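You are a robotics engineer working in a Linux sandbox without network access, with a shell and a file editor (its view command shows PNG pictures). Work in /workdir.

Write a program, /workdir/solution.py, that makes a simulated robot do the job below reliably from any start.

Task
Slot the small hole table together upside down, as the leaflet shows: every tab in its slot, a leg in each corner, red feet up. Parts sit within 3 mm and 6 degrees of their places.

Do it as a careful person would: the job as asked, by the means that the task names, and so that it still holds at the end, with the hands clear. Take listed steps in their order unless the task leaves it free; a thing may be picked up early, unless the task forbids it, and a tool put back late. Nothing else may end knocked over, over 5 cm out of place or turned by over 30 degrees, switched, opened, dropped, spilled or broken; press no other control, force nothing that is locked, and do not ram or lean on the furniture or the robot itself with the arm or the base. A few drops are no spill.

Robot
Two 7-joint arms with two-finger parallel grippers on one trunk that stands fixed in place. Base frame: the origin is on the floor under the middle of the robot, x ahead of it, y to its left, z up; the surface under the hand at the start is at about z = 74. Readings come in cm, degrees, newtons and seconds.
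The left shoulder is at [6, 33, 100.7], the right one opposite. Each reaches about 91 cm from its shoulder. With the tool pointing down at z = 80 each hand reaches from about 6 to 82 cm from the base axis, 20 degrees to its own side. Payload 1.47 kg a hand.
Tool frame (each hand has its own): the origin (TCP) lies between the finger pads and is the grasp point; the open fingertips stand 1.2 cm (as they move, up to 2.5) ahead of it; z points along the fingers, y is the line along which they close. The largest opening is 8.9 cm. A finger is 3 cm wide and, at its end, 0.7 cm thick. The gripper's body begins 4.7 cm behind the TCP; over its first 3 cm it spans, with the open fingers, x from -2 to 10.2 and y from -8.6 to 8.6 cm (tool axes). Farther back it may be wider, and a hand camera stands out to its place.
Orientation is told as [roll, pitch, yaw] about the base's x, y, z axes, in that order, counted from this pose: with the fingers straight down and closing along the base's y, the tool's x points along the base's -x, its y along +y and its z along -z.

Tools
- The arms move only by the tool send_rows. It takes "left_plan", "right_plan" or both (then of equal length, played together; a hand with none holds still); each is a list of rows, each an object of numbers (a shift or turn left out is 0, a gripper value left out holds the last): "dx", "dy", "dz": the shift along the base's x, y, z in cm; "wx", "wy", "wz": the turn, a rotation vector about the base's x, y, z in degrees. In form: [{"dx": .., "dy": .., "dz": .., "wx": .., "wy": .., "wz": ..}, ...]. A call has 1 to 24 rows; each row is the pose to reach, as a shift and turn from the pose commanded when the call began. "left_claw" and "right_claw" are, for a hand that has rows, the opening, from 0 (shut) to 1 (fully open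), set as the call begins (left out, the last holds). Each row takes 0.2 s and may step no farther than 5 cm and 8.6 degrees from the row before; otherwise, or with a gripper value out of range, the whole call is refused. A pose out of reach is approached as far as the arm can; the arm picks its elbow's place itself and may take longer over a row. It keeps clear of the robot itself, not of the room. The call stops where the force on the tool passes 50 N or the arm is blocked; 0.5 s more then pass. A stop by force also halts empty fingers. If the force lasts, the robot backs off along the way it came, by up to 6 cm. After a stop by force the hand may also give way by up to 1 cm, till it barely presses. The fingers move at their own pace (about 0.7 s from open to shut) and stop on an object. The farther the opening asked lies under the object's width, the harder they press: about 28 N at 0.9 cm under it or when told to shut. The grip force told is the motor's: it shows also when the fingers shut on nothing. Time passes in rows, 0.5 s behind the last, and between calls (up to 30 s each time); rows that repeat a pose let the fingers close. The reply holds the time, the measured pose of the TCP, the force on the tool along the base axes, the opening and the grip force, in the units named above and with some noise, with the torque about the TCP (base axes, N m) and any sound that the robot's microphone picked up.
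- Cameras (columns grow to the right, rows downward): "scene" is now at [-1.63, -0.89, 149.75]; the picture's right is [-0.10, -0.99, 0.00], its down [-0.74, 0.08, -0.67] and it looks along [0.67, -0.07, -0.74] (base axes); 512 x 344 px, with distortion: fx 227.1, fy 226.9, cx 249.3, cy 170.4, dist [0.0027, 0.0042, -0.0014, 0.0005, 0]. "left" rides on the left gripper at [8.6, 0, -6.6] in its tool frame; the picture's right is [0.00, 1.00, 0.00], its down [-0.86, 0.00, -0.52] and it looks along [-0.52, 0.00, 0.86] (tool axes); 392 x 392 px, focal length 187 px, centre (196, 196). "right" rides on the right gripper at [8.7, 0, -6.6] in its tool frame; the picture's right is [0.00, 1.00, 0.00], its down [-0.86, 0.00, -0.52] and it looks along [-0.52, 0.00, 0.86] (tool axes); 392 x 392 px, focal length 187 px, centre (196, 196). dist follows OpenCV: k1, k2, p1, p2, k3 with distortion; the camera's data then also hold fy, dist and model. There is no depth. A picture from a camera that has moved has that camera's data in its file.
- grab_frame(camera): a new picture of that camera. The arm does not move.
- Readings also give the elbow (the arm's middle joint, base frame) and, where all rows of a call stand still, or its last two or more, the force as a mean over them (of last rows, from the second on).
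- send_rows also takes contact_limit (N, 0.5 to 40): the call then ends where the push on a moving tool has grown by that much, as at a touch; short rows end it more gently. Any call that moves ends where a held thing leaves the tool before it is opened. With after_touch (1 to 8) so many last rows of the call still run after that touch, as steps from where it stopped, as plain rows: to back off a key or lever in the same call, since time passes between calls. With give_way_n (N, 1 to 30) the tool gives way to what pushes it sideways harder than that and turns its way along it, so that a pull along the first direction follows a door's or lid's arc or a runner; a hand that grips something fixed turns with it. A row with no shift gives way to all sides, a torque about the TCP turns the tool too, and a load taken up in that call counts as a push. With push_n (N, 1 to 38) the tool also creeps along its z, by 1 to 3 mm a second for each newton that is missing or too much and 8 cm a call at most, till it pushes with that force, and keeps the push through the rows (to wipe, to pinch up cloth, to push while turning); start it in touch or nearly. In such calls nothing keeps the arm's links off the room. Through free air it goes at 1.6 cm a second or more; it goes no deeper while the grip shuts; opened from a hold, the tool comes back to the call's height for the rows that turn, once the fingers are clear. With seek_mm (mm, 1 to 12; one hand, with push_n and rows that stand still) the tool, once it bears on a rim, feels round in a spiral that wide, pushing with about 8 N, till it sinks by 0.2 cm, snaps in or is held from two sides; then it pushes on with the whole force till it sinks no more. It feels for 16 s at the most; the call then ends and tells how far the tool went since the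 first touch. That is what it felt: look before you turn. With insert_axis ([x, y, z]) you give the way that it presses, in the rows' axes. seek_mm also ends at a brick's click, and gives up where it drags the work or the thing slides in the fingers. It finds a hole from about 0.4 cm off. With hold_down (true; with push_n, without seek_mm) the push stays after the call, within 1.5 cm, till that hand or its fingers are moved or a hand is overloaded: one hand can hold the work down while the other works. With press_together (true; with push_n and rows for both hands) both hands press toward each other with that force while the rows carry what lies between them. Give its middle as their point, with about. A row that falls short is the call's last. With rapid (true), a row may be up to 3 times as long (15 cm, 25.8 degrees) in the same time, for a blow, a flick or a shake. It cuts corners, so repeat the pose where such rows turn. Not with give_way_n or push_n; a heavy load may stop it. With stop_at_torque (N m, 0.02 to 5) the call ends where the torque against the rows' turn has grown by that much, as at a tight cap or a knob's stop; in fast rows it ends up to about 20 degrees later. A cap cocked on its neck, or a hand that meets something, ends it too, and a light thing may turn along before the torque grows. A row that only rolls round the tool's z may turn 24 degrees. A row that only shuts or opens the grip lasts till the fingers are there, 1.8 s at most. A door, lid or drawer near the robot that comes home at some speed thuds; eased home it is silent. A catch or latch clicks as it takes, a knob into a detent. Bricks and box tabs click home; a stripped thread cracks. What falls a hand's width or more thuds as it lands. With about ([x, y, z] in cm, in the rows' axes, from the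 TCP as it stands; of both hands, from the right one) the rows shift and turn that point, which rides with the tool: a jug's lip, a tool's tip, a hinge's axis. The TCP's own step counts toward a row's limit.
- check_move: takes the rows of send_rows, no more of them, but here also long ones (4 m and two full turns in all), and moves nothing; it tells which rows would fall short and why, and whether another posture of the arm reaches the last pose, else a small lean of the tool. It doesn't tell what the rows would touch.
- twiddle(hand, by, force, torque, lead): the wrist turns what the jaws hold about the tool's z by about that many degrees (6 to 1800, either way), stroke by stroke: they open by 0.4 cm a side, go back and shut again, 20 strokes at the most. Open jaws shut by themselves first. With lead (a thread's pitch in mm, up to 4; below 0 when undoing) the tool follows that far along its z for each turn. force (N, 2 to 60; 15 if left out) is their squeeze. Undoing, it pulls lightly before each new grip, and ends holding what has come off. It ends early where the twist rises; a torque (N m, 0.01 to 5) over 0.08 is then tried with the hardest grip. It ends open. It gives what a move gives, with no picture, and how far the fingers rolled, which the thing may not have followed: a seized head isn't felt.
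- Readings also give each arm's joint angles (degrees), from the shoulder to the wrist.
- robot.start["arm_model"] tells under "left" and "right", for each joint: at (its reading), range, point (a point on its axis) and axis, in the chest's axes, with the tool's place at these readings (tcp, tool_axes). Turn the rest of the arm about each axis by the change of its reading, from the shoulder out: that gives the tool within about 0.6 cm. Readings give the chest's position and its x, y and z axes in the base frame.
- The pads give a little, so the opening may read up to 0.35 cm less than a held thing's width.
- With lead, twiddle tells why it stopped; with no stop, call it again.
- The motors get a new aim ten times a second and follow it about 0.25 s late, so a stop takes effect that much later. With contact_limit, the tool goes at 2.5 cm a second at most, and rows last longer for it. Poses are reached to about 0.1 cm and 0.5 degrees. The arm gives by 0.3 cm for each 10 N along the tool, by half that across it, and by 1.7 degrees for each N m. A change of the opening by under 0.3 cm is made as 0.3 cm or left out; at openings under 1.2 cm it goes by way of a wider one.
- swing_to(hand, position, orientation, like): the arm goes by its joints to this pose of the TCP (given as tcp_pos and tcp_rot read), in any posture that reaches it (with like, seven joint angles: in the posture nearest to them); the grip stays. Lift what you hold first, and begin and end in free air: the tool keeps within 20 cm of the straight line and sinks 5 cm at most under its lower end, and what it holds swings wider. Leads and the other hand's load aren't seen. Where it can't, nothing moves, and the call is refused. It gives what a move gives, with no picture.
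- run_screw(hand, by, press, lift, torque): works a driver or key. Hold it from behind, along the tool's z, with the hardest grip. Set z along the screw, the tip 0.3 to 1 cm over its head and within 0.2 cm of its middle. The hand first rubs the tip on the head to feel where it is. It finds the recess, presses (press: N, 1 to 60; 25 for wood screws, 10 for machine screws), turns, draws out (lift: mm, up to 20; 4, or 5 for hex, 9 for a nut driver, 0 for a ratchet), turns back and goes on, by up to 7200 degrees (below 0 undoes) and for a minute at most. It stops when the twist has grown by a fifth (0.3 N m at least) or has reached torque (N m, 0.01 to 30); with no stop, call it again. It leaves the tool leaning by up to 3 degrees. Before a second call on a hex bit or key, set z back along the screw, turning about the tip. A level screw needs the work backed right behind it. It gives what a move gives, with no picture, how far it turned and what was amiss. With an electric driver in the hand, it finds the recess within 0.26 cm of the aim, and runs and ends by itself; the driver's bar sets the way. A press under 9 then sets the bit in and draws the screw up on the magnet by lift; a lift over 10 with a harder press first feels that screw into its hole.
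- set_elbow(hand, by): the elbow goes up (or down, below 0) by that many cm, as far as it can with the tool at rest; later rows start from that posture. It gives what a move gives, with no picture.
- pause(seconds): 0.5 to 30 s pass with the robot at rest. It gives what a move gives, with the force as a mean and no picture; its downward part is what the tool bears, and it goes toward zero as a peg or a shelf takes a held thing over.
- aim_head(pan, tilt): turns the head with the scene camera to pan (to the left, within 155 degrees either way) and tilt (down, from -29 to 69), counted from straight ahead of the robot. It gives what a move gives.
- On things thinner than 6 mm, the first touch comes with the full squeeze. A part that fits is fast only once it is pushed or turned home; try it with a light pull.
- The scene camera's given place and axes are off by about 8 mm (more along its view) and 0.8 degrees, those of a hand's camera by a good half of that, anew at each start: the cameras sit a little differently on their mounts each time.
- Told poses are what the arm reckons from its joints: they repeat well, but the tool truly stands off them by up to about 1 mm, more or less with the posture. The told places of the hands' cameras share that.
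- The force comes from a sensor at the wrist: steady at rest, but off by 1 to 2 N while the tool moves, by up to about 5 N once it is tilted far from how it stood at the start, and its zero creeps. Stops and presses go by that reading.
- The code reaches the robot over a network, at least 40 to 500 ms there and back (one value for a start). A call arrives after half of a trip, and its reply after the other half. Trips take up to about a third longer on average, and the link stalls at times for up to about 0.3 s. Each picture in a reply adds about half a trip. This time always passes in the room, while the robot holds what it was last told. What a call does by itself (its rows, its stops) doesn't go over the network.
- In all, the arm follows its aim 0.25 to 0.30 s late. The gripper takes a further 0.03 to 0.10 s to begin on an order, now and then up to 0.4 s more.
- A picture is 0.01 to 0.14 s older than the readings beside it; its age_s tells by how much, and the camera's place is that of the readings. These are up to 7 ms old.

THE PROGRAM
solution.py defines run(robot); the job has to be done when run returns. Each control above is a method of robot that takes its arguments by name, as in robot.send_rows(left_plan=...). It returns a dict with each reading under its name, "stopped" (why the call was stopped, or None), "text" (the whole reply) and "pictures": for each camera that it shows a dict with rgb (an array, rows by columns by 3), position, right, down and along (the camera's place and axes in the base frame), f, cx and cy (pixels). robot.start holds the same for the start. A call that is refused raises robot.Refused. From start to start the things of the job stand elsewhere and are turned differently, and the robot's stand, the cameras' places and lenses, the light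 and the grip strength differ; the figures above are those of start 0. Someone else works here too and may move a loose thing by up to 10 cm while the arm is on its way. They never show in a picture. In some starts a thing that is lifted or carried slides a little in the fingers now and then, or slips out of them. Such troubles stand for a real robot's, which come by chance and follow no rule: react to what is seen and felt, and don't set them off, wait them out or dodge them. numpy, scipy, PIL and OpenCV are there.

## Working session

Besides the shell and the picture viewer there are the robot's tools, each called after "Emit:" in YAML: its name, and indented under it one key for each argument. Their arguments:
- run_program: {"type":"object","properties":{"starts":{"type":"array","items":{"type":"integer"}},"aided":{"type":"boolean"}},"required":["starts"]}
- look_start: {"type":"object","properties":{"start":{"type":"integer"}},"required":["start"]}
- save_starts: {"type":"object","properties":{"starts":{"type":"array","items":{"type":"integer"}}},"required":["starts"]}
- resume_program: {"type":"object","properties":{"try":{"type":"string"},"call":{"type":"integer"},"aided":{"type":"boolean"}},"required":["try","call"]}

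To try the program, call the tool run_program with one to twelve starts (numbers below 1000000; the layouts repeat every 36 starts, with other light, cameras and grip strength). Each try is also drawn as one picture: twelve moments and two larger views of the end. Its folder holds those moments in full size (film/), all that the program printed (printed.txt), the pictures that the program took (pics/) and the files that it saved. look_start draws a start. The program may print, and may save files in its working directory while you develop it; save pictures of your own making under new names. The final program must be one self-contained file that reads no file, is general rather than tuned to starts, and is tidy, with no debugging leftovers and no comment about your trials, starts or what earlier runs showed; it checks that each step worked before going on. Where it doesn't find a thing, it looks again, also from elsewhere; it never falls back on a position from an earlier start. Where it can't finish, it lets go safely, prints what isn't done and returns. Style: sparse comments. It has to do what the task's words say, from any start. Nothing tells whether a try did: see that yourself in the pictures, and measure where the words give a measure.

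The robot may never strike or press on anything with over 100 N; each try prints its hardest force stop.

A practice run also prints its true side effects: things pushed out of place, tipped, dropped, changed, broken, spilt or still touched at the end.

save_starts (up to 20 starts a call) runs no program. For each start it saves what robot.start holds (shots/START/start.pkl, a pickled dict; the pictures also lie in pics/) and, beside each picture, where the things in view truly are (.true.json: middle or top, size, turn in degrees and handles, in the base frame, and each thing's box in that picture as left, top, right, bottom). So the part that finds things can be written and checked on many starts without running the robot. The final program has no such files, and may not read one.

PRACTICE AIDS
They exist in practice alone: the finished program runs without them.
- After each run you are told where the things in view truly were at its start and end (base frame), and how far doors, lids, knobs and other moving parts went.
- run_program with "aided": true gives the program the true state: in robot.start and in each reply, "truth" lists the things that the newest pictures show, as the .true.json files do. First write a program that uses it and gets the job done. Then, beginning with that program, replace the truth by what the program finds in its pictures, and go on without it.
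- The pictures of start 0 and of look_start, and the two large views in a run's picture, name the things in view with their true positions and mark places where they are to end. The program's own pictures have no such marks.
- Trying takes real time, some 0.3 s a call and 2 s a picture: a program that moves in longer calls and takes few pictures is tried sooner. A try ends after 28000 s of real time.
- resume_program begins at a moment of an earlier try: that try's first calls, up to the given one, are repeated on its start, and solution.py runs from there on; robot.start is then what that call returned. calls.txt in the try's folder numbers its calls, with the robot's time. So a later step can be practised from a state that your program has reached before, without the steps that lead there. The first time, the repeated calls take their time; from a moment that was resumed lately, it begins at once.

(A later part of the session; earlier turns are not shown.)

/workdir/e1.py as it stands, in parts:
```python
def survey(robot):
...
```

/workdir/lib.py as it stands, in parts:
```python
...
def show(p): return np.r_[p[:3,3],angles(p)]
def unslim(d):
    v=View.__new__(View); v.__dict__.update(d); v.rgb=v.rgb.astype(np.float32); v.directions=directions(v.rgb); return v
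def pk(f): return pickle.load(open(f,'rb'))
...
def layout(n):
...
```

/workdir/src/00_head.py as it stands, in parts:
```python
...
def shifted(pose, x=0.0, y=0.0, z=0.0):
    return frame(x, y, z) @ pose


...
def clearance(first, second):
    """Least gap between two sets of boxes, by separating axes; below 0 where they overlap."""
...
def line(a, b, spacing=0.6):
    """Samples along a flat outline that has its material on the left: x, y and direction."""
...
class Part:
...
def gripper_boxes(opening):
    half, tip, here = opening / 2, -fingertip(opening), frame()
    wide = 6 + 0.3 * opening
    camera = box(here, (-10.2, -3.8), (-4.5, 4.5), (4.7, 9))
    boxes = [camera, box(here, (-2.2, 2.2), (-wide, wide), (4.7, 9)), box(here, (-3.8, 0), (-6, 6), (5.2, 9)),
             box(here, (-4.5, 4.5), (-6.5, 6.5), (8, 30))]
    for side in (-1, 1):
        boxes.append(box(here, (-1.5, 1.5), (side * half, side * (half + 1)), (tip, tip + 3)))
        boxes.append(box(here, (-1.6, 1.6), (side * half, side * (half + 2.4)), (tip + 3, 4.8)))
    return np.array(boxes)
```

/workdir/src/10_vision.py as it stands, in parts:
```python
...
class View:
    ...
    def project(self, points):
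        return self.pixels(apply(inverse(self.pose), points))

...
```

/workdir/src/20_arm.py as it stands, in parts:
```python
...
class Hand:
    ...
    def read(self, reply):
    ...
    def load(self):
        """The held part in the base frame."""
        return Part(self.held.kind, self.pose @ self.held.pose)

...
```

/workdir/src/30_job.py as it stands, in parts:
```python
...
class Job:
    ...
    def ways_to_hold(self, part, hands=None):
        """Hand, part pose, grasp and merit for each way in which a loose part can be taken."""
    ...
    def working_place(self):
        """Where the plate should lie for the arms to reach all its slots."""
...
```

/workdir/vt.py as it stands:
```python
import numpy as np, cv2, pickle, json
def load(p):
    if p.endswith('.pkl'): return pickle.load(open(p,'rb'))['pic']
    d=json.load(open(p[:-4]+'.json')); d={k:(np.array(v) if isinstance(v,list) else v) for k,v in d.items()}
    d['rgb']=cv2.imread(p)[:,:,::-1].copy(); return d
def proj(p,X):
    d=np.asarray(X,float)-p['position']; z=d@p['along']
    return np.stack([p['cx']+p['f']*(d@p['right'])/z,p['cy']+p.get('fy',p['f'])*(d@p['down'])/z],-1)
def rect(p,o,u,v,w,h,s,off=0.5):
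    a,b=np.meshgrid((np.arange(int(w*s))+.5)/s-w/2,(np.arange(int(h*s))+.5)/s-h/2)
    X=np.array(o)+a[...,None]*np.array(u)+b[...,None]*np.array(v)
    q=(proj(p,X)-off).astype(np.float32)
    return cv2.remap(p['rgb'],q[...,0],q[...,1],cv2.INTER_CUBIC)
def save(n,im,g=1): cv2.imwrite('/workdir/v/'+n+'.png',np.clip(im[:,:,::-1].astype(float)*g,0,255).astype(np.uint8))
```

```bash
cd /workdir && cat src/30_job.py && cat e2.py e3.py devtail.py lib.py t7.py build.sh
```

```text
# ---------------------------------------------------------------- the job

STIFFNESS = 21.0
GRIP_DEPTH = {'strip': 0.6, 'leg': 1.4}
OPENING = {'strip': 2.2, 'leg': 6.5}

# Heights above its seat at which a part may first catch on something.
RIMS = {'long rib': (0.5,), 'cross rib': (4.5, 2.25, 0.5), 'long apron': (4.5, 0.5),
        'short apron': (4.5, 0.5), 'leg': (4.5,)}

Plan = collections.namedtuple('Plan', 'merit hand start grasp end')


def family(kind):
    return 'leg' if kind == 'leg' else 'strip'


def seat_of(kind, place):
    x, y, yaw = place
    return frame(x, y, LEG_BODY + FOOT if kind == 'leg' else STRIP_BODY, yaw)


def alike(kind, pose):
    """The poses in which a part looks the same."""
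    return [pose @ frame(yaw=yaw) for yaw in range(0, 360, 90 if kind == 'leg' else 180)]


def nearest_alike(kind, pose, to):
    return min(alike(kind, pose), key=lambda other: np.linalg.norm(turn_between(other, to)))


def grasps(kind):
    """Poses of the hand on a part, each with what speaks against it."""
    depth = GRIP_DEPTH[family(kind)]
    if kind == 'leg':
        return [(frame(max(0, tilt - 45) / 15, 0, -depth, tilt=tilt), abs(tilt - 15) / 15)
                for tilt in (15, 0, 30, 45, 60)]
    return [(frame(x, 0, -depth, tilt=tilt), abs(tilt - 25) / 12 + abs(x) / 2)
            for tilt, x in ((25, 0), (35, 0), (15, -1.5), (45, 0), (35, 2), (45, 2), (25, -2), (45, 4))]


def search_patterns():
    """Small loops, as shifts and turns, that widen until a part finds its way in."""
    for radius, turn in ((0.15, 0), (0.2, 0), (0.2, 0.5), (0.2, -0.5), (0.25, 0), (0.3, 0.5), (0.3, -0.5), (0.35, 0)):
        across = [frame(0, y * radius, 0, turn) for y in (0.5, 1, 0.5, 0, -0.5, -1, -0.5)]
        circling = [frame(radius * np.sin(a), -radius * np.cos(a), 0, turn) for a in np.radians(range(0, 361, 30))]
        yield across + circling


class Job:
    def __init__(self, robot):
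        self.robot = robot
        self.hands = [Hand(robot, side) for side in ('left', 'right')]
        self.plate = None
        self.fitted = []
        self.loose = []
        self.racks = []
        self.area = self.room = None

    # What stands where

    def assembly(self):
        return [self.plate] + [Part(kind, self.plate.pose @ seat) for kind, seat in self.fitted]

    def obstacles(self, *but):
        parts = (self.assembly() if self.plate else []) + self.loose
        return [part.box for part in parts if not any(part is other for other in but)]

    def rack_boxes(self):
        return [box(slot.pose, (-8, 8), (-1.9, 1.9), (-RACK_TOP, -3.4)) for slot in self.racks]

    def open_seats(self, kind):
        seats = [seat_of(kind, place) for place in STEPS[kind]]
        return [seat for seat in seats if all(distance(seat, taken) > 1 for _, taken in self.fitted)]

    # Moving about

    def use(self, hand):
        for other in self.hands:
            if other is not hand and not other.at(other.home):
                self.travel(other, other.home, opening=FULL_OPENING)

    def travel(self, hand, goal, opening=None):
        """Up, across and down, as low as hand and load can pass."""
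        obstacles = self.obstacles()
        for z in np.arange(min(hand.pose[2, 3], goal[2, 3]), TABLE + 35, 1.5).tolist() + [TABLE + 35]:
            start, end = (shifted(pose, z=max(0, z - pose[2, 3])) for pose in (hand.pose, goal))
            if all(clearance(hand.boxes(pose), obstacles) > 1.2 for pose in [start] + hand.way(start, end, 2)):
                break
        if distance(hand.pose, start) > 0.1 and not hand.move(start, step=3):
            raise Trouble('the hand met something on its way up')
        through = hand.move(end, opening=opening)
        if through and not hand.at(end):
            hand.move(shifted(hand.pose, z=max(0, TABLE + 25 - hand.pose[2, 3])))
            hand.swing(shifted(end, z=max(0, TABLE + 25 - end[2, 3])))
            through = hand.move(end)
        if through and distance(end, goal) > 0.1:
            through = hand.move(goal, step=2.5, contact_limit=12)
        if not (through and hand.at(goal)):
            raise Trouble('the hand could not get to where it was going')

    def look_at(self, hand, target, yaw=180, tilt=25, away=28):
        pose = hand.viewpoint(target, yaw, tilt, away)
        if pose is None:
            return []
        self.use(hand)
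        self.travel(hand, shifted(pose, z=max(0, TABLE + 16 - pose[2, 3])), FULL_OPENING)
        return [hand.look()]

    # Finding the kit

    def unfold(self):
        for hand in self.hands:
            above = shifted(hand.pose, z=max(0, hand.home[2, 3] - hand.pose[2, 3]))
            hand.move(above, frame(*hand.home[:3, 3], *angles(above)), opening=FULL_OPENING)
        for hand in self.hands:
            hand.swing(hand.home)

    def plate_guesses(self):
        for pan in (0, 25, -25):
            self.use(None)
            self.robot.aim_head(pan=pan, tilt=45)
            view = View(self.robot.grab_frame(camera='scene')['pictures']['scene'])
            area = Area((30, 95), (-50, 50), 0.4)
            yield area.search([view], TABLE + PLATE_THICK, top_outline('plate'), range(0, 180, 3), 1, 2)[0][0]
        for y in (0, 20, -20):
            yield frame(60, y, TABLE)

    def calibrate(self, hand):
        """Views of the plate from all round, which also tell how the hand's camera sits."""
        for _ in range(3):
            views, plates = [], []
            for x, y, turn, tilt, away in ((0, 0, 0, 30, 30), (0, 0, -90, 30, 27), (0, 0, -50, 0, 27),
                                           (-4, 0, 45, 15, 28), (-8, 8, 0, 10, 34), (0, 14, 0, 30, 28)):
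                target = self.plate.pose[:3, 3] + (x, y * hand.outward, 0)
                for view in self.look_at(hand, target, 180 + turn * hand.outward, tilt, away):
                    views.append(view)
                    plates.append(find_plate([view], Area.around(self.plate.pose, 16), spread=(1, 1, 1, 5, 1, 1)))
                if not any(plates):
                    return []
            plates = [plate for plate in plates if plate]
            mount, self.plate, support = calibrate(plates)
            log('mount', mount, show(self.plate.pose), support, len(plates))
            if len(plates) >= 4 and support > 0.75:
                hand.mount[:] = mount
                return views
            self.plate = Part('plate', frame(*plates[-1].pose[:2, 3], TABLE + PLATE_THICK, heading(plates[-1].pose)))
        return []

    def survey(self):
        for guess in self.plate_guesses():
            self.plate, views = Part('plate', guess), []
            for hand in self.hands:
                seen = self.calibrate(hand)
                if not seen:
                    break
                views += seen
                for x, y, tilt, away in ((0, 28, 30, 28), (6, 28, 35, 42), (-14, 28, 10, 36)):
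                    views += self.look_at(hand, self.plate.pose[:3, 3] + (x, y * hand.outward, 0), 180, tilt, away)
            else:
                break
        else:
            self.plate = None
            raise Trouble('the plate was not found')
        self.area = Area.around(self.plate.pose, 50, 0.5)
        legs = find_standing_legs(views)
        strips = find_upright_strips(views, Area.around(self.plate.pose, 45), TABLE + RACK_TOP, STRIPS, 12,
                                     [leg.box for leg in legs])
        self.loose = legs + strips
        self.racks = [Part(strip.kind, strip.pose) for strip in strips]
        self.room = self.area.bare_table(views, self.obstacles() + self.rack_boxes())
        for p in self.loose: log(p.kind, show(p.pose)[:4], round(getattr(p, 'likeness', 0) or p.support, 2))
        keep('survey', dict(views=[slim(v) for v in views], room=self.room))

    def follow_plate(self, hand, view):
        """Updates the plate from a view. Returns whether it showed."""
        held = [hand.load().box] if hand.held else []
        plate = refine(self.plate, [view], self.obstacles(self.plate) + held, (0.5, 0.5, 0.03, 3, 0, 0))
        if plate.support < 0.65 or plate.count < 40:
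            plate = find_plate([view], Area.around(self.plate.pose, 15), [p.box for p in self.loose] + held,
                               fitted=self.fitted)
            log('plate searched', plate and show(plate.pose))
        if plate:
            self.plate = Part('plate', nearest_alike('plate', plate.pose, self.plate.pose))
        return plate is not None

    # Planning

    def ways_to_hold(self, part, hands=None):
        """Hand, part pose, grasp and merit for each way in which a loose part can be taken."""
        obstacles, gripper = self.obstacles(part), gripper_boxes(OPENING[family(part.kind)])
        for hand, pose, (grasp, cost) in itertools.product(hands or self.hands, alike(part.kind, part.pose),
                                                           grasps(part.kind)):
            reserve = min(hand.reserve(shifted(pose @ grasp, z=z)) for z in (0, 7))
            if reserve > 0.7 and clearance(carried(pose @ grasp, gripper), obstacles) > 0.25:
                yield hand, pose, grasp, reserve, cost

    def plans(self, ways, kind, target, obstacles=None):
        """The ways to hold that also reach target, with the part's pose there, the best first."""
        plans, gripper = [], gripper_boxes(OPENING[family(kind)])
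        for (hand, pose, grasp, reserve, cost), end in itertools.product(ways, alike(kind, target)):
            reserve = min(reserve, *(hand.reserve(shifted(end @ grasp, z=z)) for z in (0, 7)))
            if reserve > 1 and (obstacles is None or clearance(carried(end @ grasp, gripper), obstacles) > 0.25):
                plans.append(Plan(min(reserve, 6) - cost, hand, pose, grasp, end))
        return sorted(plans, key=lambda plan: -plan.merit)

    def ease(self, plate_pose, ways):
        """The merit of the hardest strip still to fit, were the plate at that pose."""
        least = np.inf
        for kind, options in ways:
            for seat in self.open_seats(kind):
                plans = self.plans(options, kind, plate_pose @ seat)
                least = min(least, plans[0].merit if plans else -np.inf)
                if least == -np.inf:
                    return least
        return least

    def working_place(self):
        """Where the plate should lie for the arms to reach all its slots."""
        legs = [part for part in self.loose if part.kind == 'leg']
        self.loose = [part for part in self.loose if part.kind != 'leg']
        ways = [(part.kind, list(self.ways_to_hold(part))) for part in self.loose]
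        ways = [(kind, options) for kind, options in ways if options]
        self.loose += legs
        start, racks = self.plate.pose, self.rack_boxes() + [p.box for p in self.loose if p.kind != 'leg']
        best, best_merit = start, min(self.ease(start, ways) + 2.5, 3)
        snug = min(0.6, clearance([self.plate.box], racks) - 0.05)
        inner = [(i * (PLATE_HALF[0] - 2), j * (PLATE_HALF[1] - 2), 0) for i in (-1, 0, 1) for j in (-1, 0, 1)]
        for x, y in sorted(itertools.product(range(-20, 1), np.arange(-9, 9.1, 1.5)), key=lambda s: np.hypot(*s)):
            cost = 0.15 * np.hypot(x, y)
            if 3 - cost <= best_merit:
                break
            steps = [Part('plate', shifted(start, share * x, share * y)) for share in (0.2, 0.4, 0.6, 0.8, 1)]
            if (clearance([step.box for step in steps], racks) < snug
                    or min(self.area.value(self.room, apply(step.pose, inner)).min() for step in steps) < 1):
                continue
            cost += 0.4 * sum(clearance([step.box for step in steps], [leg.box]) < 2 for leg in legs)
            merit = min(self.ease(steps[-1].pose, ways), 3) - cost
            if merit > best_merit:
                best, best_merit = steps[-1].pose, merit
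        return best, best_merit

def take(h,strip,others,tilt=25):
    if np.cos(np.radians(heading(strip.pose)))>0: strip.pose=strip.pose@frame(yaw=180)
    G=frame(z=-0.6,tilt=tilt)
    h.move(shifted(strip.pose@G,z=12),opening=2.2); h.move(shifted(strip.pose@G,z=7))
    v=h.look(); r=refine(strip,[v],others,(.3,.3,.03,1,0,0)); log('pick',show(inverse(strip.pose)@r.pose),r.support,r.count)
    h.move(r.pose@G,step=2.5); h.rest(); h.grip(0); hs(h,'gripped')
    grasp=inverse(h.pose)@r.pose
    h.move(shifted(h.pose,z=12)); hs(h,'lifted')
    return grasp
def measure(h,kind,grasp,plate,place,blockers,name=None):
    a=h.pose; h.rest(); v=h.look()
    s=refine(Part(kind,h.pose@grasp),[v],(),(.3,.05,.02,.3,.3,.02),(8,5,3,2,1.5))
    p=refine(plate,[v],[s.box]+blockers,(.5,.5,.03,3,0,0))
    e=show(inverse(p.pose@place)@s.pose@frame(z=-5))+[0,0,5,0,0,0]
    log('meas',e,'hand',show(inverse(h.pose@grasp)@s.pose),round(s.support,2),s.count,'plate',show(p.pose)[:4],round(p.support,2),p.count)
    if name: keep(name,dict(view=slim(v),s=s.pose,p=p.pose,kind=kind))
    return inverse(h.pose)@s.pose,p
def seat(h,goal,grasp,axis):
    """goal: hand pose when seated. axis: part pose when seated"""
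    free=h.force.copy(); top=h.pose; h.aim=top
    def at(z,x=0,y=0,a=0): 
        p=axis@frame(x,y,0,a)@inverse(axis)@top; p[2,3]=goal[2,3]+z; return p
    def state(tag):
        e=show(inverse(axis)@h.pose@grasp@frame(z=-5))+[0,0,5,0,0,0]; f=(h.force-free)@axis[:3,:3]
        log('    ',tag,e,'F',f,'T',h.torque@axis[:3,:3],h.stopped or ''); return e[2],f[2]
    z=.25
    h.play([at(.5),at(z),at(z)]); d,f=state('touch')
    pats=[[(0,y,0) for y in (.1,.2,.1,0,-.1,-.2,-.1,0)]]
    pats+=[[(x,y,0) for y in (.1,.2,.1,0,-.1,-.2,-.1,0)] for x in (.2,-.2)]
    pats+=[[(0,y,a) for y in (.1,.2,.3,.15,0,-.1,-.2,-.3,-.15,0)] for a in (.6,-.6)]
    pats+=[[(x,y,0) for y in (.1,.2,.3,.15,0,-.1,-.2,-.3,-.15,0)] for x in (.35,-.35)]
    n=0
    for k in range(14):
        if d<.12 and f>3: break
        if f<3: z=z-(5.5-f)/21; h.play([at(z)]*2); d,f=state('down'); continue
        if n>=len(pats): break
        h.play([at(z,*q) for q in pats[n]]+[at(z)]); n+=1; d,f=state('wig')
    return n,d
def run(robot):
    H,plate,legs,strips=survey(robot); h=H[0]; plate=h.plate
    st=[s for s in strips if s.kind=='long apron'][0]
    grasp=take(h,st,[s.box for s in strips if s is not st])
    place=frame(0,9.52,4.5,0)
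    if np.sin(np.radians(heading(plate.pose@place)))<0: place=place@frame(yaw=180)
    goal=plate.pose@place@inverse(grasp)
    h.move(shifted(goal,z=10),shifted(goal,z=1.2))
    grasp,plate=measure(h,st.kind,grasp,plate,place,[],'m0')
    for i,(dx,dy,da) in enumerate([(0,0,0),(0,.1,0),(0,-.1,0),(.15,0,0),(-.2,.1,0),(0,0,.5),(0,.1,-.5),(0,.2,0)]):
        goal=plate.pose@place@frame(dx,dy,0,da)@inverse(grasp)
        h.move(shifted(goal,z=.8))
        grasp,plate=measure(h,st.kind,grasp,plate,place,[])
        log('  try',dx,dy,da,seat(h,plate.pose@place@inverse(grasp),grasp,plate.pose@place))
        h.play([shifted(h.aim,z=1.5)]*2)
        grasp,plate=measure(h,st.kind,grasp,plate,place,[])
    h.move(shifted(h.pose,z=2))

# ---- dev helpers
import pickle
np.set_printoptions(precision=2,suppress=True,linewidth=200)
LOG=open('log.txt','a',buffering=1)
def log(*a): print(*a,file=LOG)
def show(p): return np.r_[p[:3,3],angles(p)]
def keep(name,o): pickle.dump(o,open(name+'.pkl','wb'))
def hs(h,tag=''): log(tag,show(h.pose),'F',h.force,'T',h.torque,'w',h.width,(h.stopped or '')[:110])
def slim(v): return dict(v.__dict__,rgb=v.rgb.astype(np.uint8),mount=v.mount.copy(),directions=None)
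import glob,json,pickle,time,os,sys
for f in sorted(glob.glob('/workdir/src/[0-3]*.py')): exec(compile(open(f).read(),f,'exec'))
np.set_printoptions(precision=2,suppress=True,linewidth=200)
from vt import load,save
CAM=frame(-8.6,0,6.6)@np.array([[0,.856,.517,0],[1,0,0,0],[0,.517,-.856,0],[0,0,0,1]])
def handview(f,mount=None,opening=8.9):
    v=View(load(f),mount)
    if 'scene' not in f: v.blockers=list(carried(v.told@inverse(CAM),gripper_boxes(opening)))[1:]
    return v
def draw(view,parts,blockers=(),k=2,gain=1.3):
    im=cv2.resize(np.clip(view.rgb*gain,0,255).astype(np.uint8),None,fx=k,fy=k,interpolation=cv2.INTER_CUBIC)
    for p in parts:
        s=Sight(view,p,[b for b in blockers if not np.allclose(b,p.box)]); t=inverse(view.pose)@p.pose; s.locate(t,1.5)
        px=view.pixels(apply(t,s.edges[:,:3])); ok=s.found.copy(); ok[s.found]=np.abs(s.misses(t))<.6
        for q,o in zip(px,ok): cv2.circle(im,tuple(int(round(((c+.5)*k-.5)*4)) for c in q),3,(0,255,0) if o else (255,0,255),-1,cv2.LINE_AA,2)
    return im
def show(p): return np.r_[p[:3,3],angles(p)]
def unslim(d):
    v=View.__new__(View); v.__dict__.update(d); v.rgb=v.rgb.astype(np.float32); v.directions=directions(v.rgb); return v
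def pk(f): return pickle.load(open(f,'rb'))
def log(*a): print(*a)
def keep(*a): pass
def slim(v): return None
class FakeRobot:
    def __init__(s,n=0): s.start=pk(f'/workdir/shots/{n}/start.pkl')
def layout(n):
    th={}
    for c in ['scene','left','right']:
        for t in json.load(open(f'/workdir/shots/{n}/pics/000_{c}.true.json'))['things']: th[(t['name'],tuple(t['centre']))]=t
    J=Job(FakeRobot(n))
    for (nm,c),t in th.items():
        if 'hole plate' in nm: J.plate=Part('plate',frame(c[0],c[1],74.6,t['yaw']))
        elif 'tube leg' in nm: J.loose.append(Part('leg',frame(c[0],c[1],85,t['yaw'])))
        elif nm in STRIPS: J.loose.append(Part(nm,frame(c[0],c[1],79.4,t['yaw']))); J.racks.append(J.loose[-1])
    rx=J.racks[0].pose[0,3]; yc=min(p.pose[1,3] for p in J.racks if p.kind=='long apron')-17.4
    J.area=Area.around(J.plate.pose,50,.5); P=J.area.points
    J.room=np.clip(np.minimum(np.minimum(P[...,0]-(rx-25),rx+18-P[...,0]),np.minimum(P[...,1]-(yc-45),yc+36-P[...,1])),0,99)
    return J
from lib import *
for n in range(36):
    J=layout(n); t=time.time(); w,m=J.working_place()
    blocked=[p.kind for p in J.loose if not list(J.ways_to_hold(p))]
    sw=[Part('plate',shifted(J.plate.pose,*(w-J.plate.pose)[:2,3]*s)).box for s in (.2,.4,.6,.8,1)]
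    print(n,len(J.loose),show(J.plate.pose)[[0,1,3]],(w-J.plate.pose)[:2,3],round(m,1),'park',sum(clearance(sw,[l.box])<2 for l in J.loose if l.kind=='leg'),blocked,round(time.time()-t,1))
#!/bin/bash
# usage: build.sh [tail files]
cd /workdir; cat src/[0-3]*.py "$@" > solution.py; python3 -m py_compile solution.py && wc -l solution.py
```

View /workdir/start0/pics/000_scene.png

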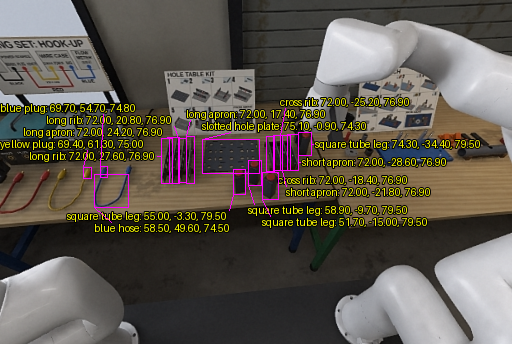

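```bash
cd /workdir && ls runs/017_start2 runs/017_start2/film | head -50; cat runs/017_start2/log.txt | head -60; cat mont.py tab.py
```

```text
runs/017_start2:
calls.txt
film
film.png
log.txt
m0.pkl
pics
printed.txt
solution.py
survey.pkl

runs/017_start2/film:
00_0s.png
01_17s.png
02_32s.png
03_53s.png
04_74s.png
05_91s.png
06_105s.png
07_126s.png
08_150s.png
09_179s.png
10_199s.png
11_225s.png
[-24.8 -23.   -0.4 114.3  -0.1  88.9  -5.3]
[-24.4 -23.3  -0.5 114.6  -0.3  88.7  -4.7]
mount [ 0.08 -0.6   0.2  -0.21  0.13 -0.07] [54.87  6.81 74.61 88.52 -0.    0.  ] 0.9273809523809524 7
mount [ 0.03  0.32 -0.41 -0.46 -0.09  0.37] [54.82  6.73 74.62 88.5  -0.    0.  ] 0.9147256217923411 7
leg [39.52 23.08 84.86 49.86] 0.76
leg [38.09  3.84 84.86 13.91] 0.81
leg [38.47 -8.73 84.91 49.36] 0.75
short apron [ 57.04 -23.6   79.43  -0.11] 0.61
long rib [57.14 32.65 79.32 -0.04] 0.51
cross rib [ 57.07 -13.43  79.37  -0.06] 0.48
long rib [57.12 25.82 79.32  0.02] 0.46
cross rib [ 57.05 -20.22  79.4   -0.05] 0.45
short apron [ 57.05 -16.82  79.4   -0.02] 0.43
long apron [57.13 29.24 79.34 -0.01] 0.4
long apron [57.12 22.41 79.33 -0.05] 0.39
pick [-0.06 -0.04  0.01 -0.03 -0.    0.  ] 0.9069767441860465 78
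gripped [  57.18   29.25   78.82 -179.9    25.     -0.2 ] F [-0.2  0.  -0.1] T [ 0.02 -0.16  0.02] w 0.41 
lifted [  57.16   29.31   90.77 -179.9    24.9    -0.2 ] F [-0.2  0.1 -3.3] T [-0.01 -0.06  0.  ] w 0.41 
meas [ 0.17 -0.18  1.26  0.04  0.12 -0.09] hand [ 0.12 -0.    0.    0.06  0.02  0.  ] 0.91 51 plate [54.82  6.82 74.62 88.52] 0.88 217
meas [-0.05  0.02  0.76  0.04  0.16 -0.09] hand [ 0.01 -0.01  0.   -0.01  0.04  0.  ] 0.91 51 plate [54.83  6.83 74.63 88.5 ] 0.91 203
     touch [-0.07  0.03  0.2   0.04  0.16 -0.09] F [0.3  0.11 0.2 ] T [ 0.06 -0.02  0.  ] 
     down [-0.04  0.02 -0.06  0.04  0.16 -0.09] F [0.2  0.11 0.  ] T [ 0.05 -0.01  0.01] 
     down [-0.06  0.   -0.12  0.04  0.16 -0.09] F [ 0.  -0.1  2.6] T [0.06 0.3  0.01] 
     down [-0.06  0.01 -0.12  0.14  0.16 -0.09] F [0.64 2.32 8.3 ] T [ 0.07 -0.18  0.08] 
  try 0 0 0 (0, np.float64(-0.11790916845208255))
meas [-0.08  0.04  1.04  0.21  0.22 -0.09] hand [-0.03 -0.02  0.    0.15  0.06  0.  ] 0.91 49 plate [54.84  6.83 74.63 88.49] 0.87 211
meas [ 0.05  0.04  0.91  0.2   0.27 -0.09] hand [ 0.02  0.04  0.   -0.02  0.05  0.  ] 0.91 49 plate [54.81  6.8  74.6  88.48] 0.9 200
     touch [ 0.01  0.03  0.35  0.14  0.17 -0.18] F [-2.59 -0.47  3.1 ] T [ 0.04 -0.14 -0.01] 
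     wig [-0.01  0.04  0.33  0.24  0.37 -0.18] F [-3.69 -0.5   2.9 ] T [-0.04 -0.11 -0.03] 
     down [-0.03  0.04  0.32  0.2   0.57 -0.09] F [-3.31  0.21  5.2 ] T [0.01 0.04 0.03] 
     wig [-0.02 -0.01  0.33  0.2   0.57 -0.09] F [-2.82  0.73  5.  ] T [0.04 0.11 0.05] 
     wig [-0.    0.06  0.18  0.14  0.37 -0.18] F [-1.88 -0.75  0.  ] T [-0.01  0.07  0.02] 
     down [-0.01  0.04 -0.06  0.2   0.47 -0.09] F [-2.3  -0.16  1.  ] T [0.02 0.1  0.04] 
     down [-0.01  0.03 -0.06  0.2   0.47 -0.09] F [-2.62  0.73  5.  ] T [0.04 0.06 0.02] 
  try 0 0.1 0 (3, np.float64(-0.06321485535437077))
meas [ 0.01  0.05  1.14  0.26  0.31 -0.09] hand [-0.   -0.04  0.   -0.02  0.04  0.  ] 0.91 52 plate [54.83  6.86 74.63 88.41] 0.89 217
meas [ 0.04 -0.16  0.86 -0.25 -0.15 -0.09] hand [-0.04  0.06  0.    0.01  0.04  0.  ] 0.91 49 plate [54.79  6.82 74.62 88.42] 0.89 204
     touch [-0.04 -0.2   0.42 -0.25  0.05 -0.09] F [-0.09 -0.2   4.6 ] T [0.07 0.12 0.01] 
     wig [-0.03 -0.08  0.36 -0.33 -0.15  0.09] F [-2.25  1.64  5.2 ] T [ 0.07 -0.12  0.02] 
     wig [ 0.28 -0.28  0.41 -0.05 -0.05 -0.09] F [2.29 0.36 7.2 ] T [ 0.05 -0.09 -0.01] 
     wig [-0.05  0.    0.23 -0.11 -0.05  0.27] F [-0.89  3.08  0.8 ] T [ 0.19 -0.    0.07] 
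     down [-0.05 -0.01  0.03 -0.11 -0.15  0.27] F [-0.99  3.17  1.4 ] T [ 0.23 -0.07  0.09] 
     down [-0.04  0.02 -0.11 -0.07  0.15  0.18] F [-0.48  2.79  2.3 ] T [0.18 0.07 0.12] 
     down [-0.04  0.02 -0.11 -0.07  0.15  0.18] F [-0.2  3.7  4.6] T [0.18 0.07 0.12] 
  try 0 -0.1 0 (3, np.float64(-0.11175874312091594))
meas [ 0.05 -0.11  1.16 -0.15 -0.09 -0.09] hand [ 0.02 -0.01  0.    0.04  0.05  0.  ] 0.9 57 plate [54.8   6.82 74.62 88.36] 0.87 214
meas [ 0.13 -0.1   0.77 -0.16 -0.03 -0.09] hand [ 0.   -0.01  0.    0.01  0.06  0.  ] 0.91 53 plate [54.8   6.83 74.63 88.38] 0.88 206
     touch [ 0.08 -0.15  0.37 -0.12  0.07 -0.18] F [-0.42  0.59  4.2 ] T [ 0.03 -0.34 -0.01] 
     wig [ 0.04 -0.05  0.33 -0.06  0.17 -0.09] F [-2.72  0.82  3.6 ] T [0.02 0.17 0.04] 
     wig [ 0.14 -0.06  0.39 -0.16  0.07 -0.09] F [0.59 0.52 2.1 ] T [-0.    0.07  0.04] 
     down [ 0.11 -0.08  0.38 -0.16  0.07 -0.09] F [0.84 2.22 7.4 ] T [ 0.07 -0.1   0.04] 
     wig [-0.03  0.    0.11 -0.04  0.07  0.09] F [-1.6   3.56  1.2 ] T [ 0.12 -0.02  0.13] 
     down [-0.03 -0.02 -0.   -0.04  0.07  0.09] F [-2.49  3.23  1.2 ] T [ 0.09 -0.04  0.12] 
     down [-0.02 -0.   -0.12 -0.09  0.07  0.18] F [-2.01  3.94  4.1 ] T [ 0.18 -0.14  0.13] 
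  try 0.15 0 0 (3, np.float64(-0.12445012250031784))
meas [ 0.09 -0.01  1.21 -0.05  0.03 -0.09] hand [-0.02 -0.01  0.    0.01  0.06  0.  ] 0.91 52 plate [54.81  6.83 74.64 88.28] 0.87 213
meas [-0.2   0.03  0.81 -0.06  0.07 -0.09] hand [0.05 0.03 0.   0.02 0.04 0.  ] 0.91 52 plate [54.81  6.85 74.63 88.32] 0.92 204
     touch [-0.12  0.03  0.3   0.04  0.07 -0.09] F [2.08 0.66 3.  ] T [0.01 0.07 0.01] 
     wig [-0.09  0.01  0.27  0.09 -0.03  0.  ] F [2.76 1.38 3.2 ] T [0.04 0.14 0.01] 
     wig [-0.07  0.02  0.25 -0.01 -0.03  0.  ] F [1.87 0.96 0.3 ] T [ 0.08 -0.06  0.03] 
import sys,glob,cv2,numpy as np
def mont(files,cols,scale,name='a',gain=1.2):
    ims=[cv2.imread(f) if isinstance(f,str) else f for f in files]
    h,w=max(i.shape[0] for i in ims),min(i.shape[1] for i in ims)
    ims=[cv2.copyMakeBorder(cv2.resize(i,(w,int(i.shape[0]*w/i.shape[1])),interpolation=cv2.INTER_AREA),0,h-int(i.shape[0]*w/i.shape[1]),0,0,0) for i in ims]
    while len(ims)%cols: ims.append(np.zeros_like(ims[0]))
    m=np.vstack([np.hstack(ims[i:i+cols]) for i in range(0,len(ims),cols)])
    cv2.imwrite(f'/workdir/v/{name}.png',np.clip(cv2.resize(m,None,fx=scale,fy=scale,interpolation=cv2.INTER_AREA if scale<1 else cv2.INTER_CUBIC)*float(gain),0,255).astype(np.uint8))
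if __name__=='__main__': mont(sys.argv[3:],int(sys.argv[1]),float(sys.argv[2]))
import json,pickle,glob
for s in range(36):
    th={}
    for c in ['scene','left','right']:
        for t in json.load(open(f'shots/{s}/pics/000_{c}.true.json'))['things']:
            th[(t['name'],tuple(t['centre']))]=t
    d=pickle.load(open(f'shots/{s}/start.pkl','rb'))
    print('---',s,d['left_tcp_pos'],d['right_tcp_pos'],d['text'].split('\n')[-1], d['pictures']['scene']['position'],d['pictures']['scene']['f'],d['pictures']['left']['f'],d['pictures']['right']['f'])
    out=[]
    for (n,c),t in th.items():
        if any(k in n for k in ['rib','apron','leg','hole plate']):
            out.append(f"{''.join(w[0] for w in n.split())}{list(c)}{t['yaw']:.0f}"+(f"{t['size']}" if 'plate' in n else ''))
    print('  ',' '.join(out).replace(', ',','))
```

```bash
cd /workdir && ls runs/017_start2/pics | head -60 | tr '\n' ' '; python3 - <<'E'
from lib import *
import glob
zs=set()
for n in range(36):
    for t in json.load(open(f'shots/{n}/pics/000_scene.true.json'))['things']:
        if 'hole plate' in t['name']: zs.add(t['centre'][2])
print(zs)
d=pk('runs/017_start2/m0.pkl'); v=unslim(d['view'])
im=cv2.resize(np.clip(v.rgb*1.6,0,255).astype(np.uint8),None,fx=2,fy=2,interpolation=cv2.INTER_CUBIC)
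for b in v.blockers[3:]:
    c=np.array([[i,j,k] for i in(-1,1) for j in(-1,1) for k in(-1,1)])*b[3,:3]@b[:3,:3].T+b[:3,3]
    p=((v.project(c)+.5)*2).astype(int)
    for i in range(8):
        for j in (1,2,4):
            if not i&j: cv2.line(im,tuple(p[i].tolist()),tuple(p[i|j].tolist()),(0,255,0),1)
cv2.imwrite('v/a.png',im[...,::-1])
E
```

```text
000_left.json 000_left.png 000_right.json 000_right.png 000_scene.json 000_scene.png 008_scene.json 008_scene.png 010_left.json 010_left.png 013_left.json 013_left.png 015_left.json 015_left.png 018_left.json 018_left.png 020_left.json 020_left.png 022_left.json 022_left.png 025_left.json 025_left.png 029_right.json 029_right.png 031_right.json 031_right.png 034_right.json 034_right.png 036_right.json 036_right.png 039_right.json 039_right.png 041_right.json 041_right.png 043_right.json 043_right.png 049_left.json 049_left.png 058_left.json 058_left.png 061_left.json 061_left.png 070_left.json 070_left.png 073_left.json 073_left.png 085_left.json 085_left.png 089_left.json 089_left.png 101_left.json 101_left.png 104_left.json 104_left.png 116_left.json 116_left.png 119_left.json 119_left.png 130_left.json 130_left.png {74.3}
```

View /workdir/v/a.png

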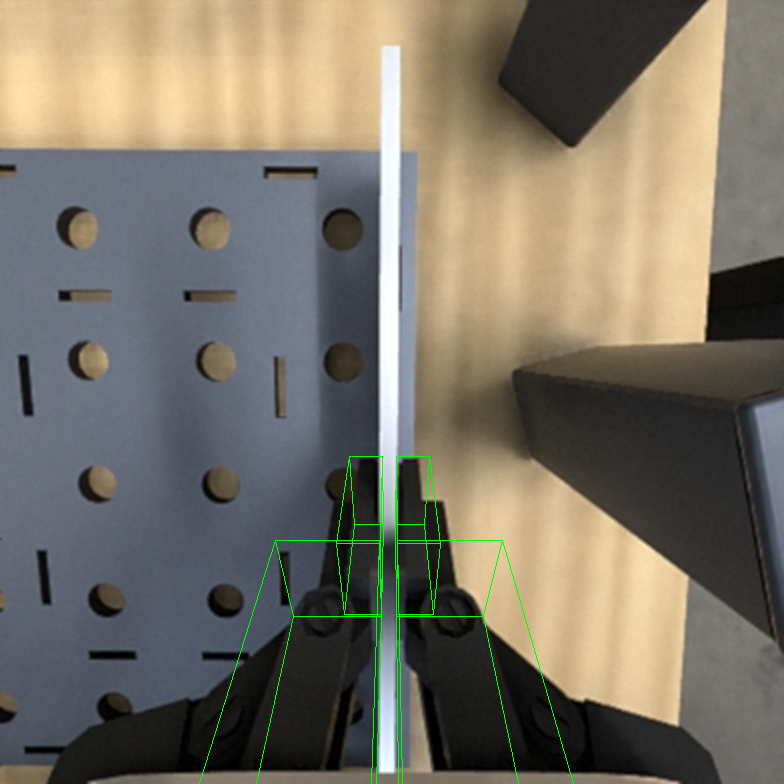

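```bash
cd /workdir && python3 - <<'E'
import re
s=open('src/00_head.py').read()
s=s.replace("(side * half, side * (half + 1)), (tip, tip + 3)))","(side * half, side * (half + 1.2)), (tip, tip + 3.9)))").replace("(tip + 3, 4.8)","(tip + 3.9, 4.8)")
open('src/00_head.py','w').write(s)
E
cat > t7.py <<'E'
from lib import *
out=[]
for n in range(36):
    J=layout(n); t=time.time(); w,m=J.working_place()
    blocked=[p.kind for p in J.loose if not list(J.ways_to_hold(p))]
    sw=[Part('plate',shifted(J.plate.pose,*(w-J.plate.pose)[:2,3]*s)).box for s in (.2,.4,.6,.8,1)]
    p=show(J.plate.pose); d=(w-J.plate.pose)[:2,3]
    out.append(f"{n}:{p[0]:.0f},{p[1]:.0f},{p[3]:.0f}>{d[0]:.0f},{d[1]:.0f} m{m:.1f} p{sum(clearance(sw,[l.box])<2 for l in J.loose if l.kind=='leg')}{blocked or ''} {time.time()-t:.0f}s")
print(' | '.join(out))
E
timeout 550 python3 t7.py
```

```text
0:75,-1,-93>-17,3 m-0.8 p3['cross rib', 'short apron'] 0s | 1:63,-1,-97>-7,2 m1.5 p1 0s | 2:55,7,-91>0,0 m3.0 p0 0s | 3:62,2,-178>-8,0 m1.8 p0['cross rib', 'short apron'] 0s | 4:72,12,-86>-14,-6 m-1.5 p3 0s | 5:58,4,-100>0,0 m2.5 p0['cross rib', 'short apron'] 0s | 6:63,-4,-92>-8,0 m1.0 p2 0s | 7:59,1,104>0,0 m3.0 p0 0s | 8:66,0,-7>-8,-3 m1.7 p0 0s | 9:73,14,-91>0,0 m-inf p0 0s | 10:68,2,-90>-10,0 m0.3 p3['short apron'] 0s | 11:48,10,-177>0,0 m3.0 p0['cross rib', 'short apron'] 0s | 12:65,2,-92>-9,2 m0.8 p2['short apron'] 0s | 13:64,5,96>-5,-2 m1.4 p2 0s | 14:62,3,-84>0,0 m3.0 p0['cross rib', 'short apron'] 0s | 15:59,17,-94>0,0 m3.0 p0 0s | 16:69,13,-81>-15,0 m-2.9 p1 0s | 17:68,11,-1>-13,-6 m-1.1 p1['short apron'] 1s | 18:57,4,107>0,0 m3.0 p0['short apron'] 0s | 19:73,12,-92>0,0 m-inf p0['short apron'] 0s | 20:64,10,-84>-10,-3 m0.6 p2 0s | 21:64,13,-99>0,0 m2.5 p0 0s | 22:72,-2,-77>-12,2 m0.4 p2 0s | 23:62,11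,8>0,0 m3.0 p0 0s | 24:63,6,-84>-4,-2 m2.0 p1['short apron'] 0s | 25:67,2,-174>-12,-4 m1.1 p0['short apron'] 0s | 26:67,6,-85>-8,-3 m0.9 p2 0s | 27:59,8,-85>0,0 m3.0 p0['cross rib', 'short apron'] 0s | 28:66,7,-94>-13,0 m0.3 p1['short apron'] 0s | 29:62,12,-9>-11,-2 m0.9 p1 0s | 30:58,9,0>0,0 m3.0 p0['short apron'] 0s | 31:70,6,-88>-11,-3 m0.8 p1['short apron'] 0s | 32:67,-6,80>-13,3 m0.6 p1 0s | 33:72,-7,-80>-14,3 m-0.4 p1 0s | 34:66,6,-101>-12,-2 m0.7 p1 0s | 35:69,12,-84>-14,-4 m-0.4 p3 0s
```

```bash
cd /workdir && cat > t8.py <<'E'
from lib import *
ims=[]
for r in ('runs/014_start2','runs/014_start27'):
    d=pk(r+'/survey.pkl'); print(type(d), d.keys() if isinstance(d,dict) else len(d))
E
python3 t8.py; cat e1.py | head -50
```

```text
<class 'dict'> dict_keys(['views', 'scene'])
<class 'dict'> dict_keys(['views', 'scene'])
def survey(robot):
    H=[Hand(robot,s) for s in ('left','right')]
    for h in H:
        up=h.pose.copy(); up[2,3]=h.home[2,3]
        h.move(up, frame(*h.home[:3,3],heading(h.pose)))
    for h in H: h.swing(h.home); log(h.joints)
    robot.aim_head(pan=0,tilt=45)
    sc=View(robot.grab_frame(camera='scene')['pictures']['scene'])
    c=Area((30,100),(-50,50),.4).search([sc],TABLE+PLATE_THICK,top_outline('plate'),range(0,180,3),1,2)[0][0]
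    views=[]
    for h in H:
        s=h.outward; P=[]
        for off,yaw,tilt,away in [((0,0),180,30,30),((0,0),180-s*90,30,27),((0,0),180-s*50,0,27),((-4,0),180+s*45,15,28),((-10,8),180,10,34),((0,14),180,30,28),((0,30),180,30,28)]:
            p=h.viewpoint(c[:3,3]+[off[0],s*off[1],0],yaw,tilt,away)
            if p is None: log('no view',yaw); continue
            h.move(p)
            v=h.look(); views.append(v)
            pl=find_plate([v],Area.around(c,8),spread=(1,1,1,5,1,1))
            if pl: P.append(pl)
        h.mount[:],plate,sup=calibrate(P); log('mount',h.mount,show(plate.pose),sup,len(P)); h.plate=plate
        h.move(h.home)
    legs=find_standing_legs(views+[sc][:0],[plate.box])
    strips=find_upright_strips(views,Area.around(plate.pose,45),TABLE+RACK_TOP,STRIPS,10,[l.box for l in legs])
    for p in legs+strips: log(p.kind,show(p.pose)[:4],round(getattr(p,'likeness',0) or p.support,2))
    keep('survey',dict(views=[slim(v) for v in views],scene=slim(sc)))
    return H,plate,legs,strips
```

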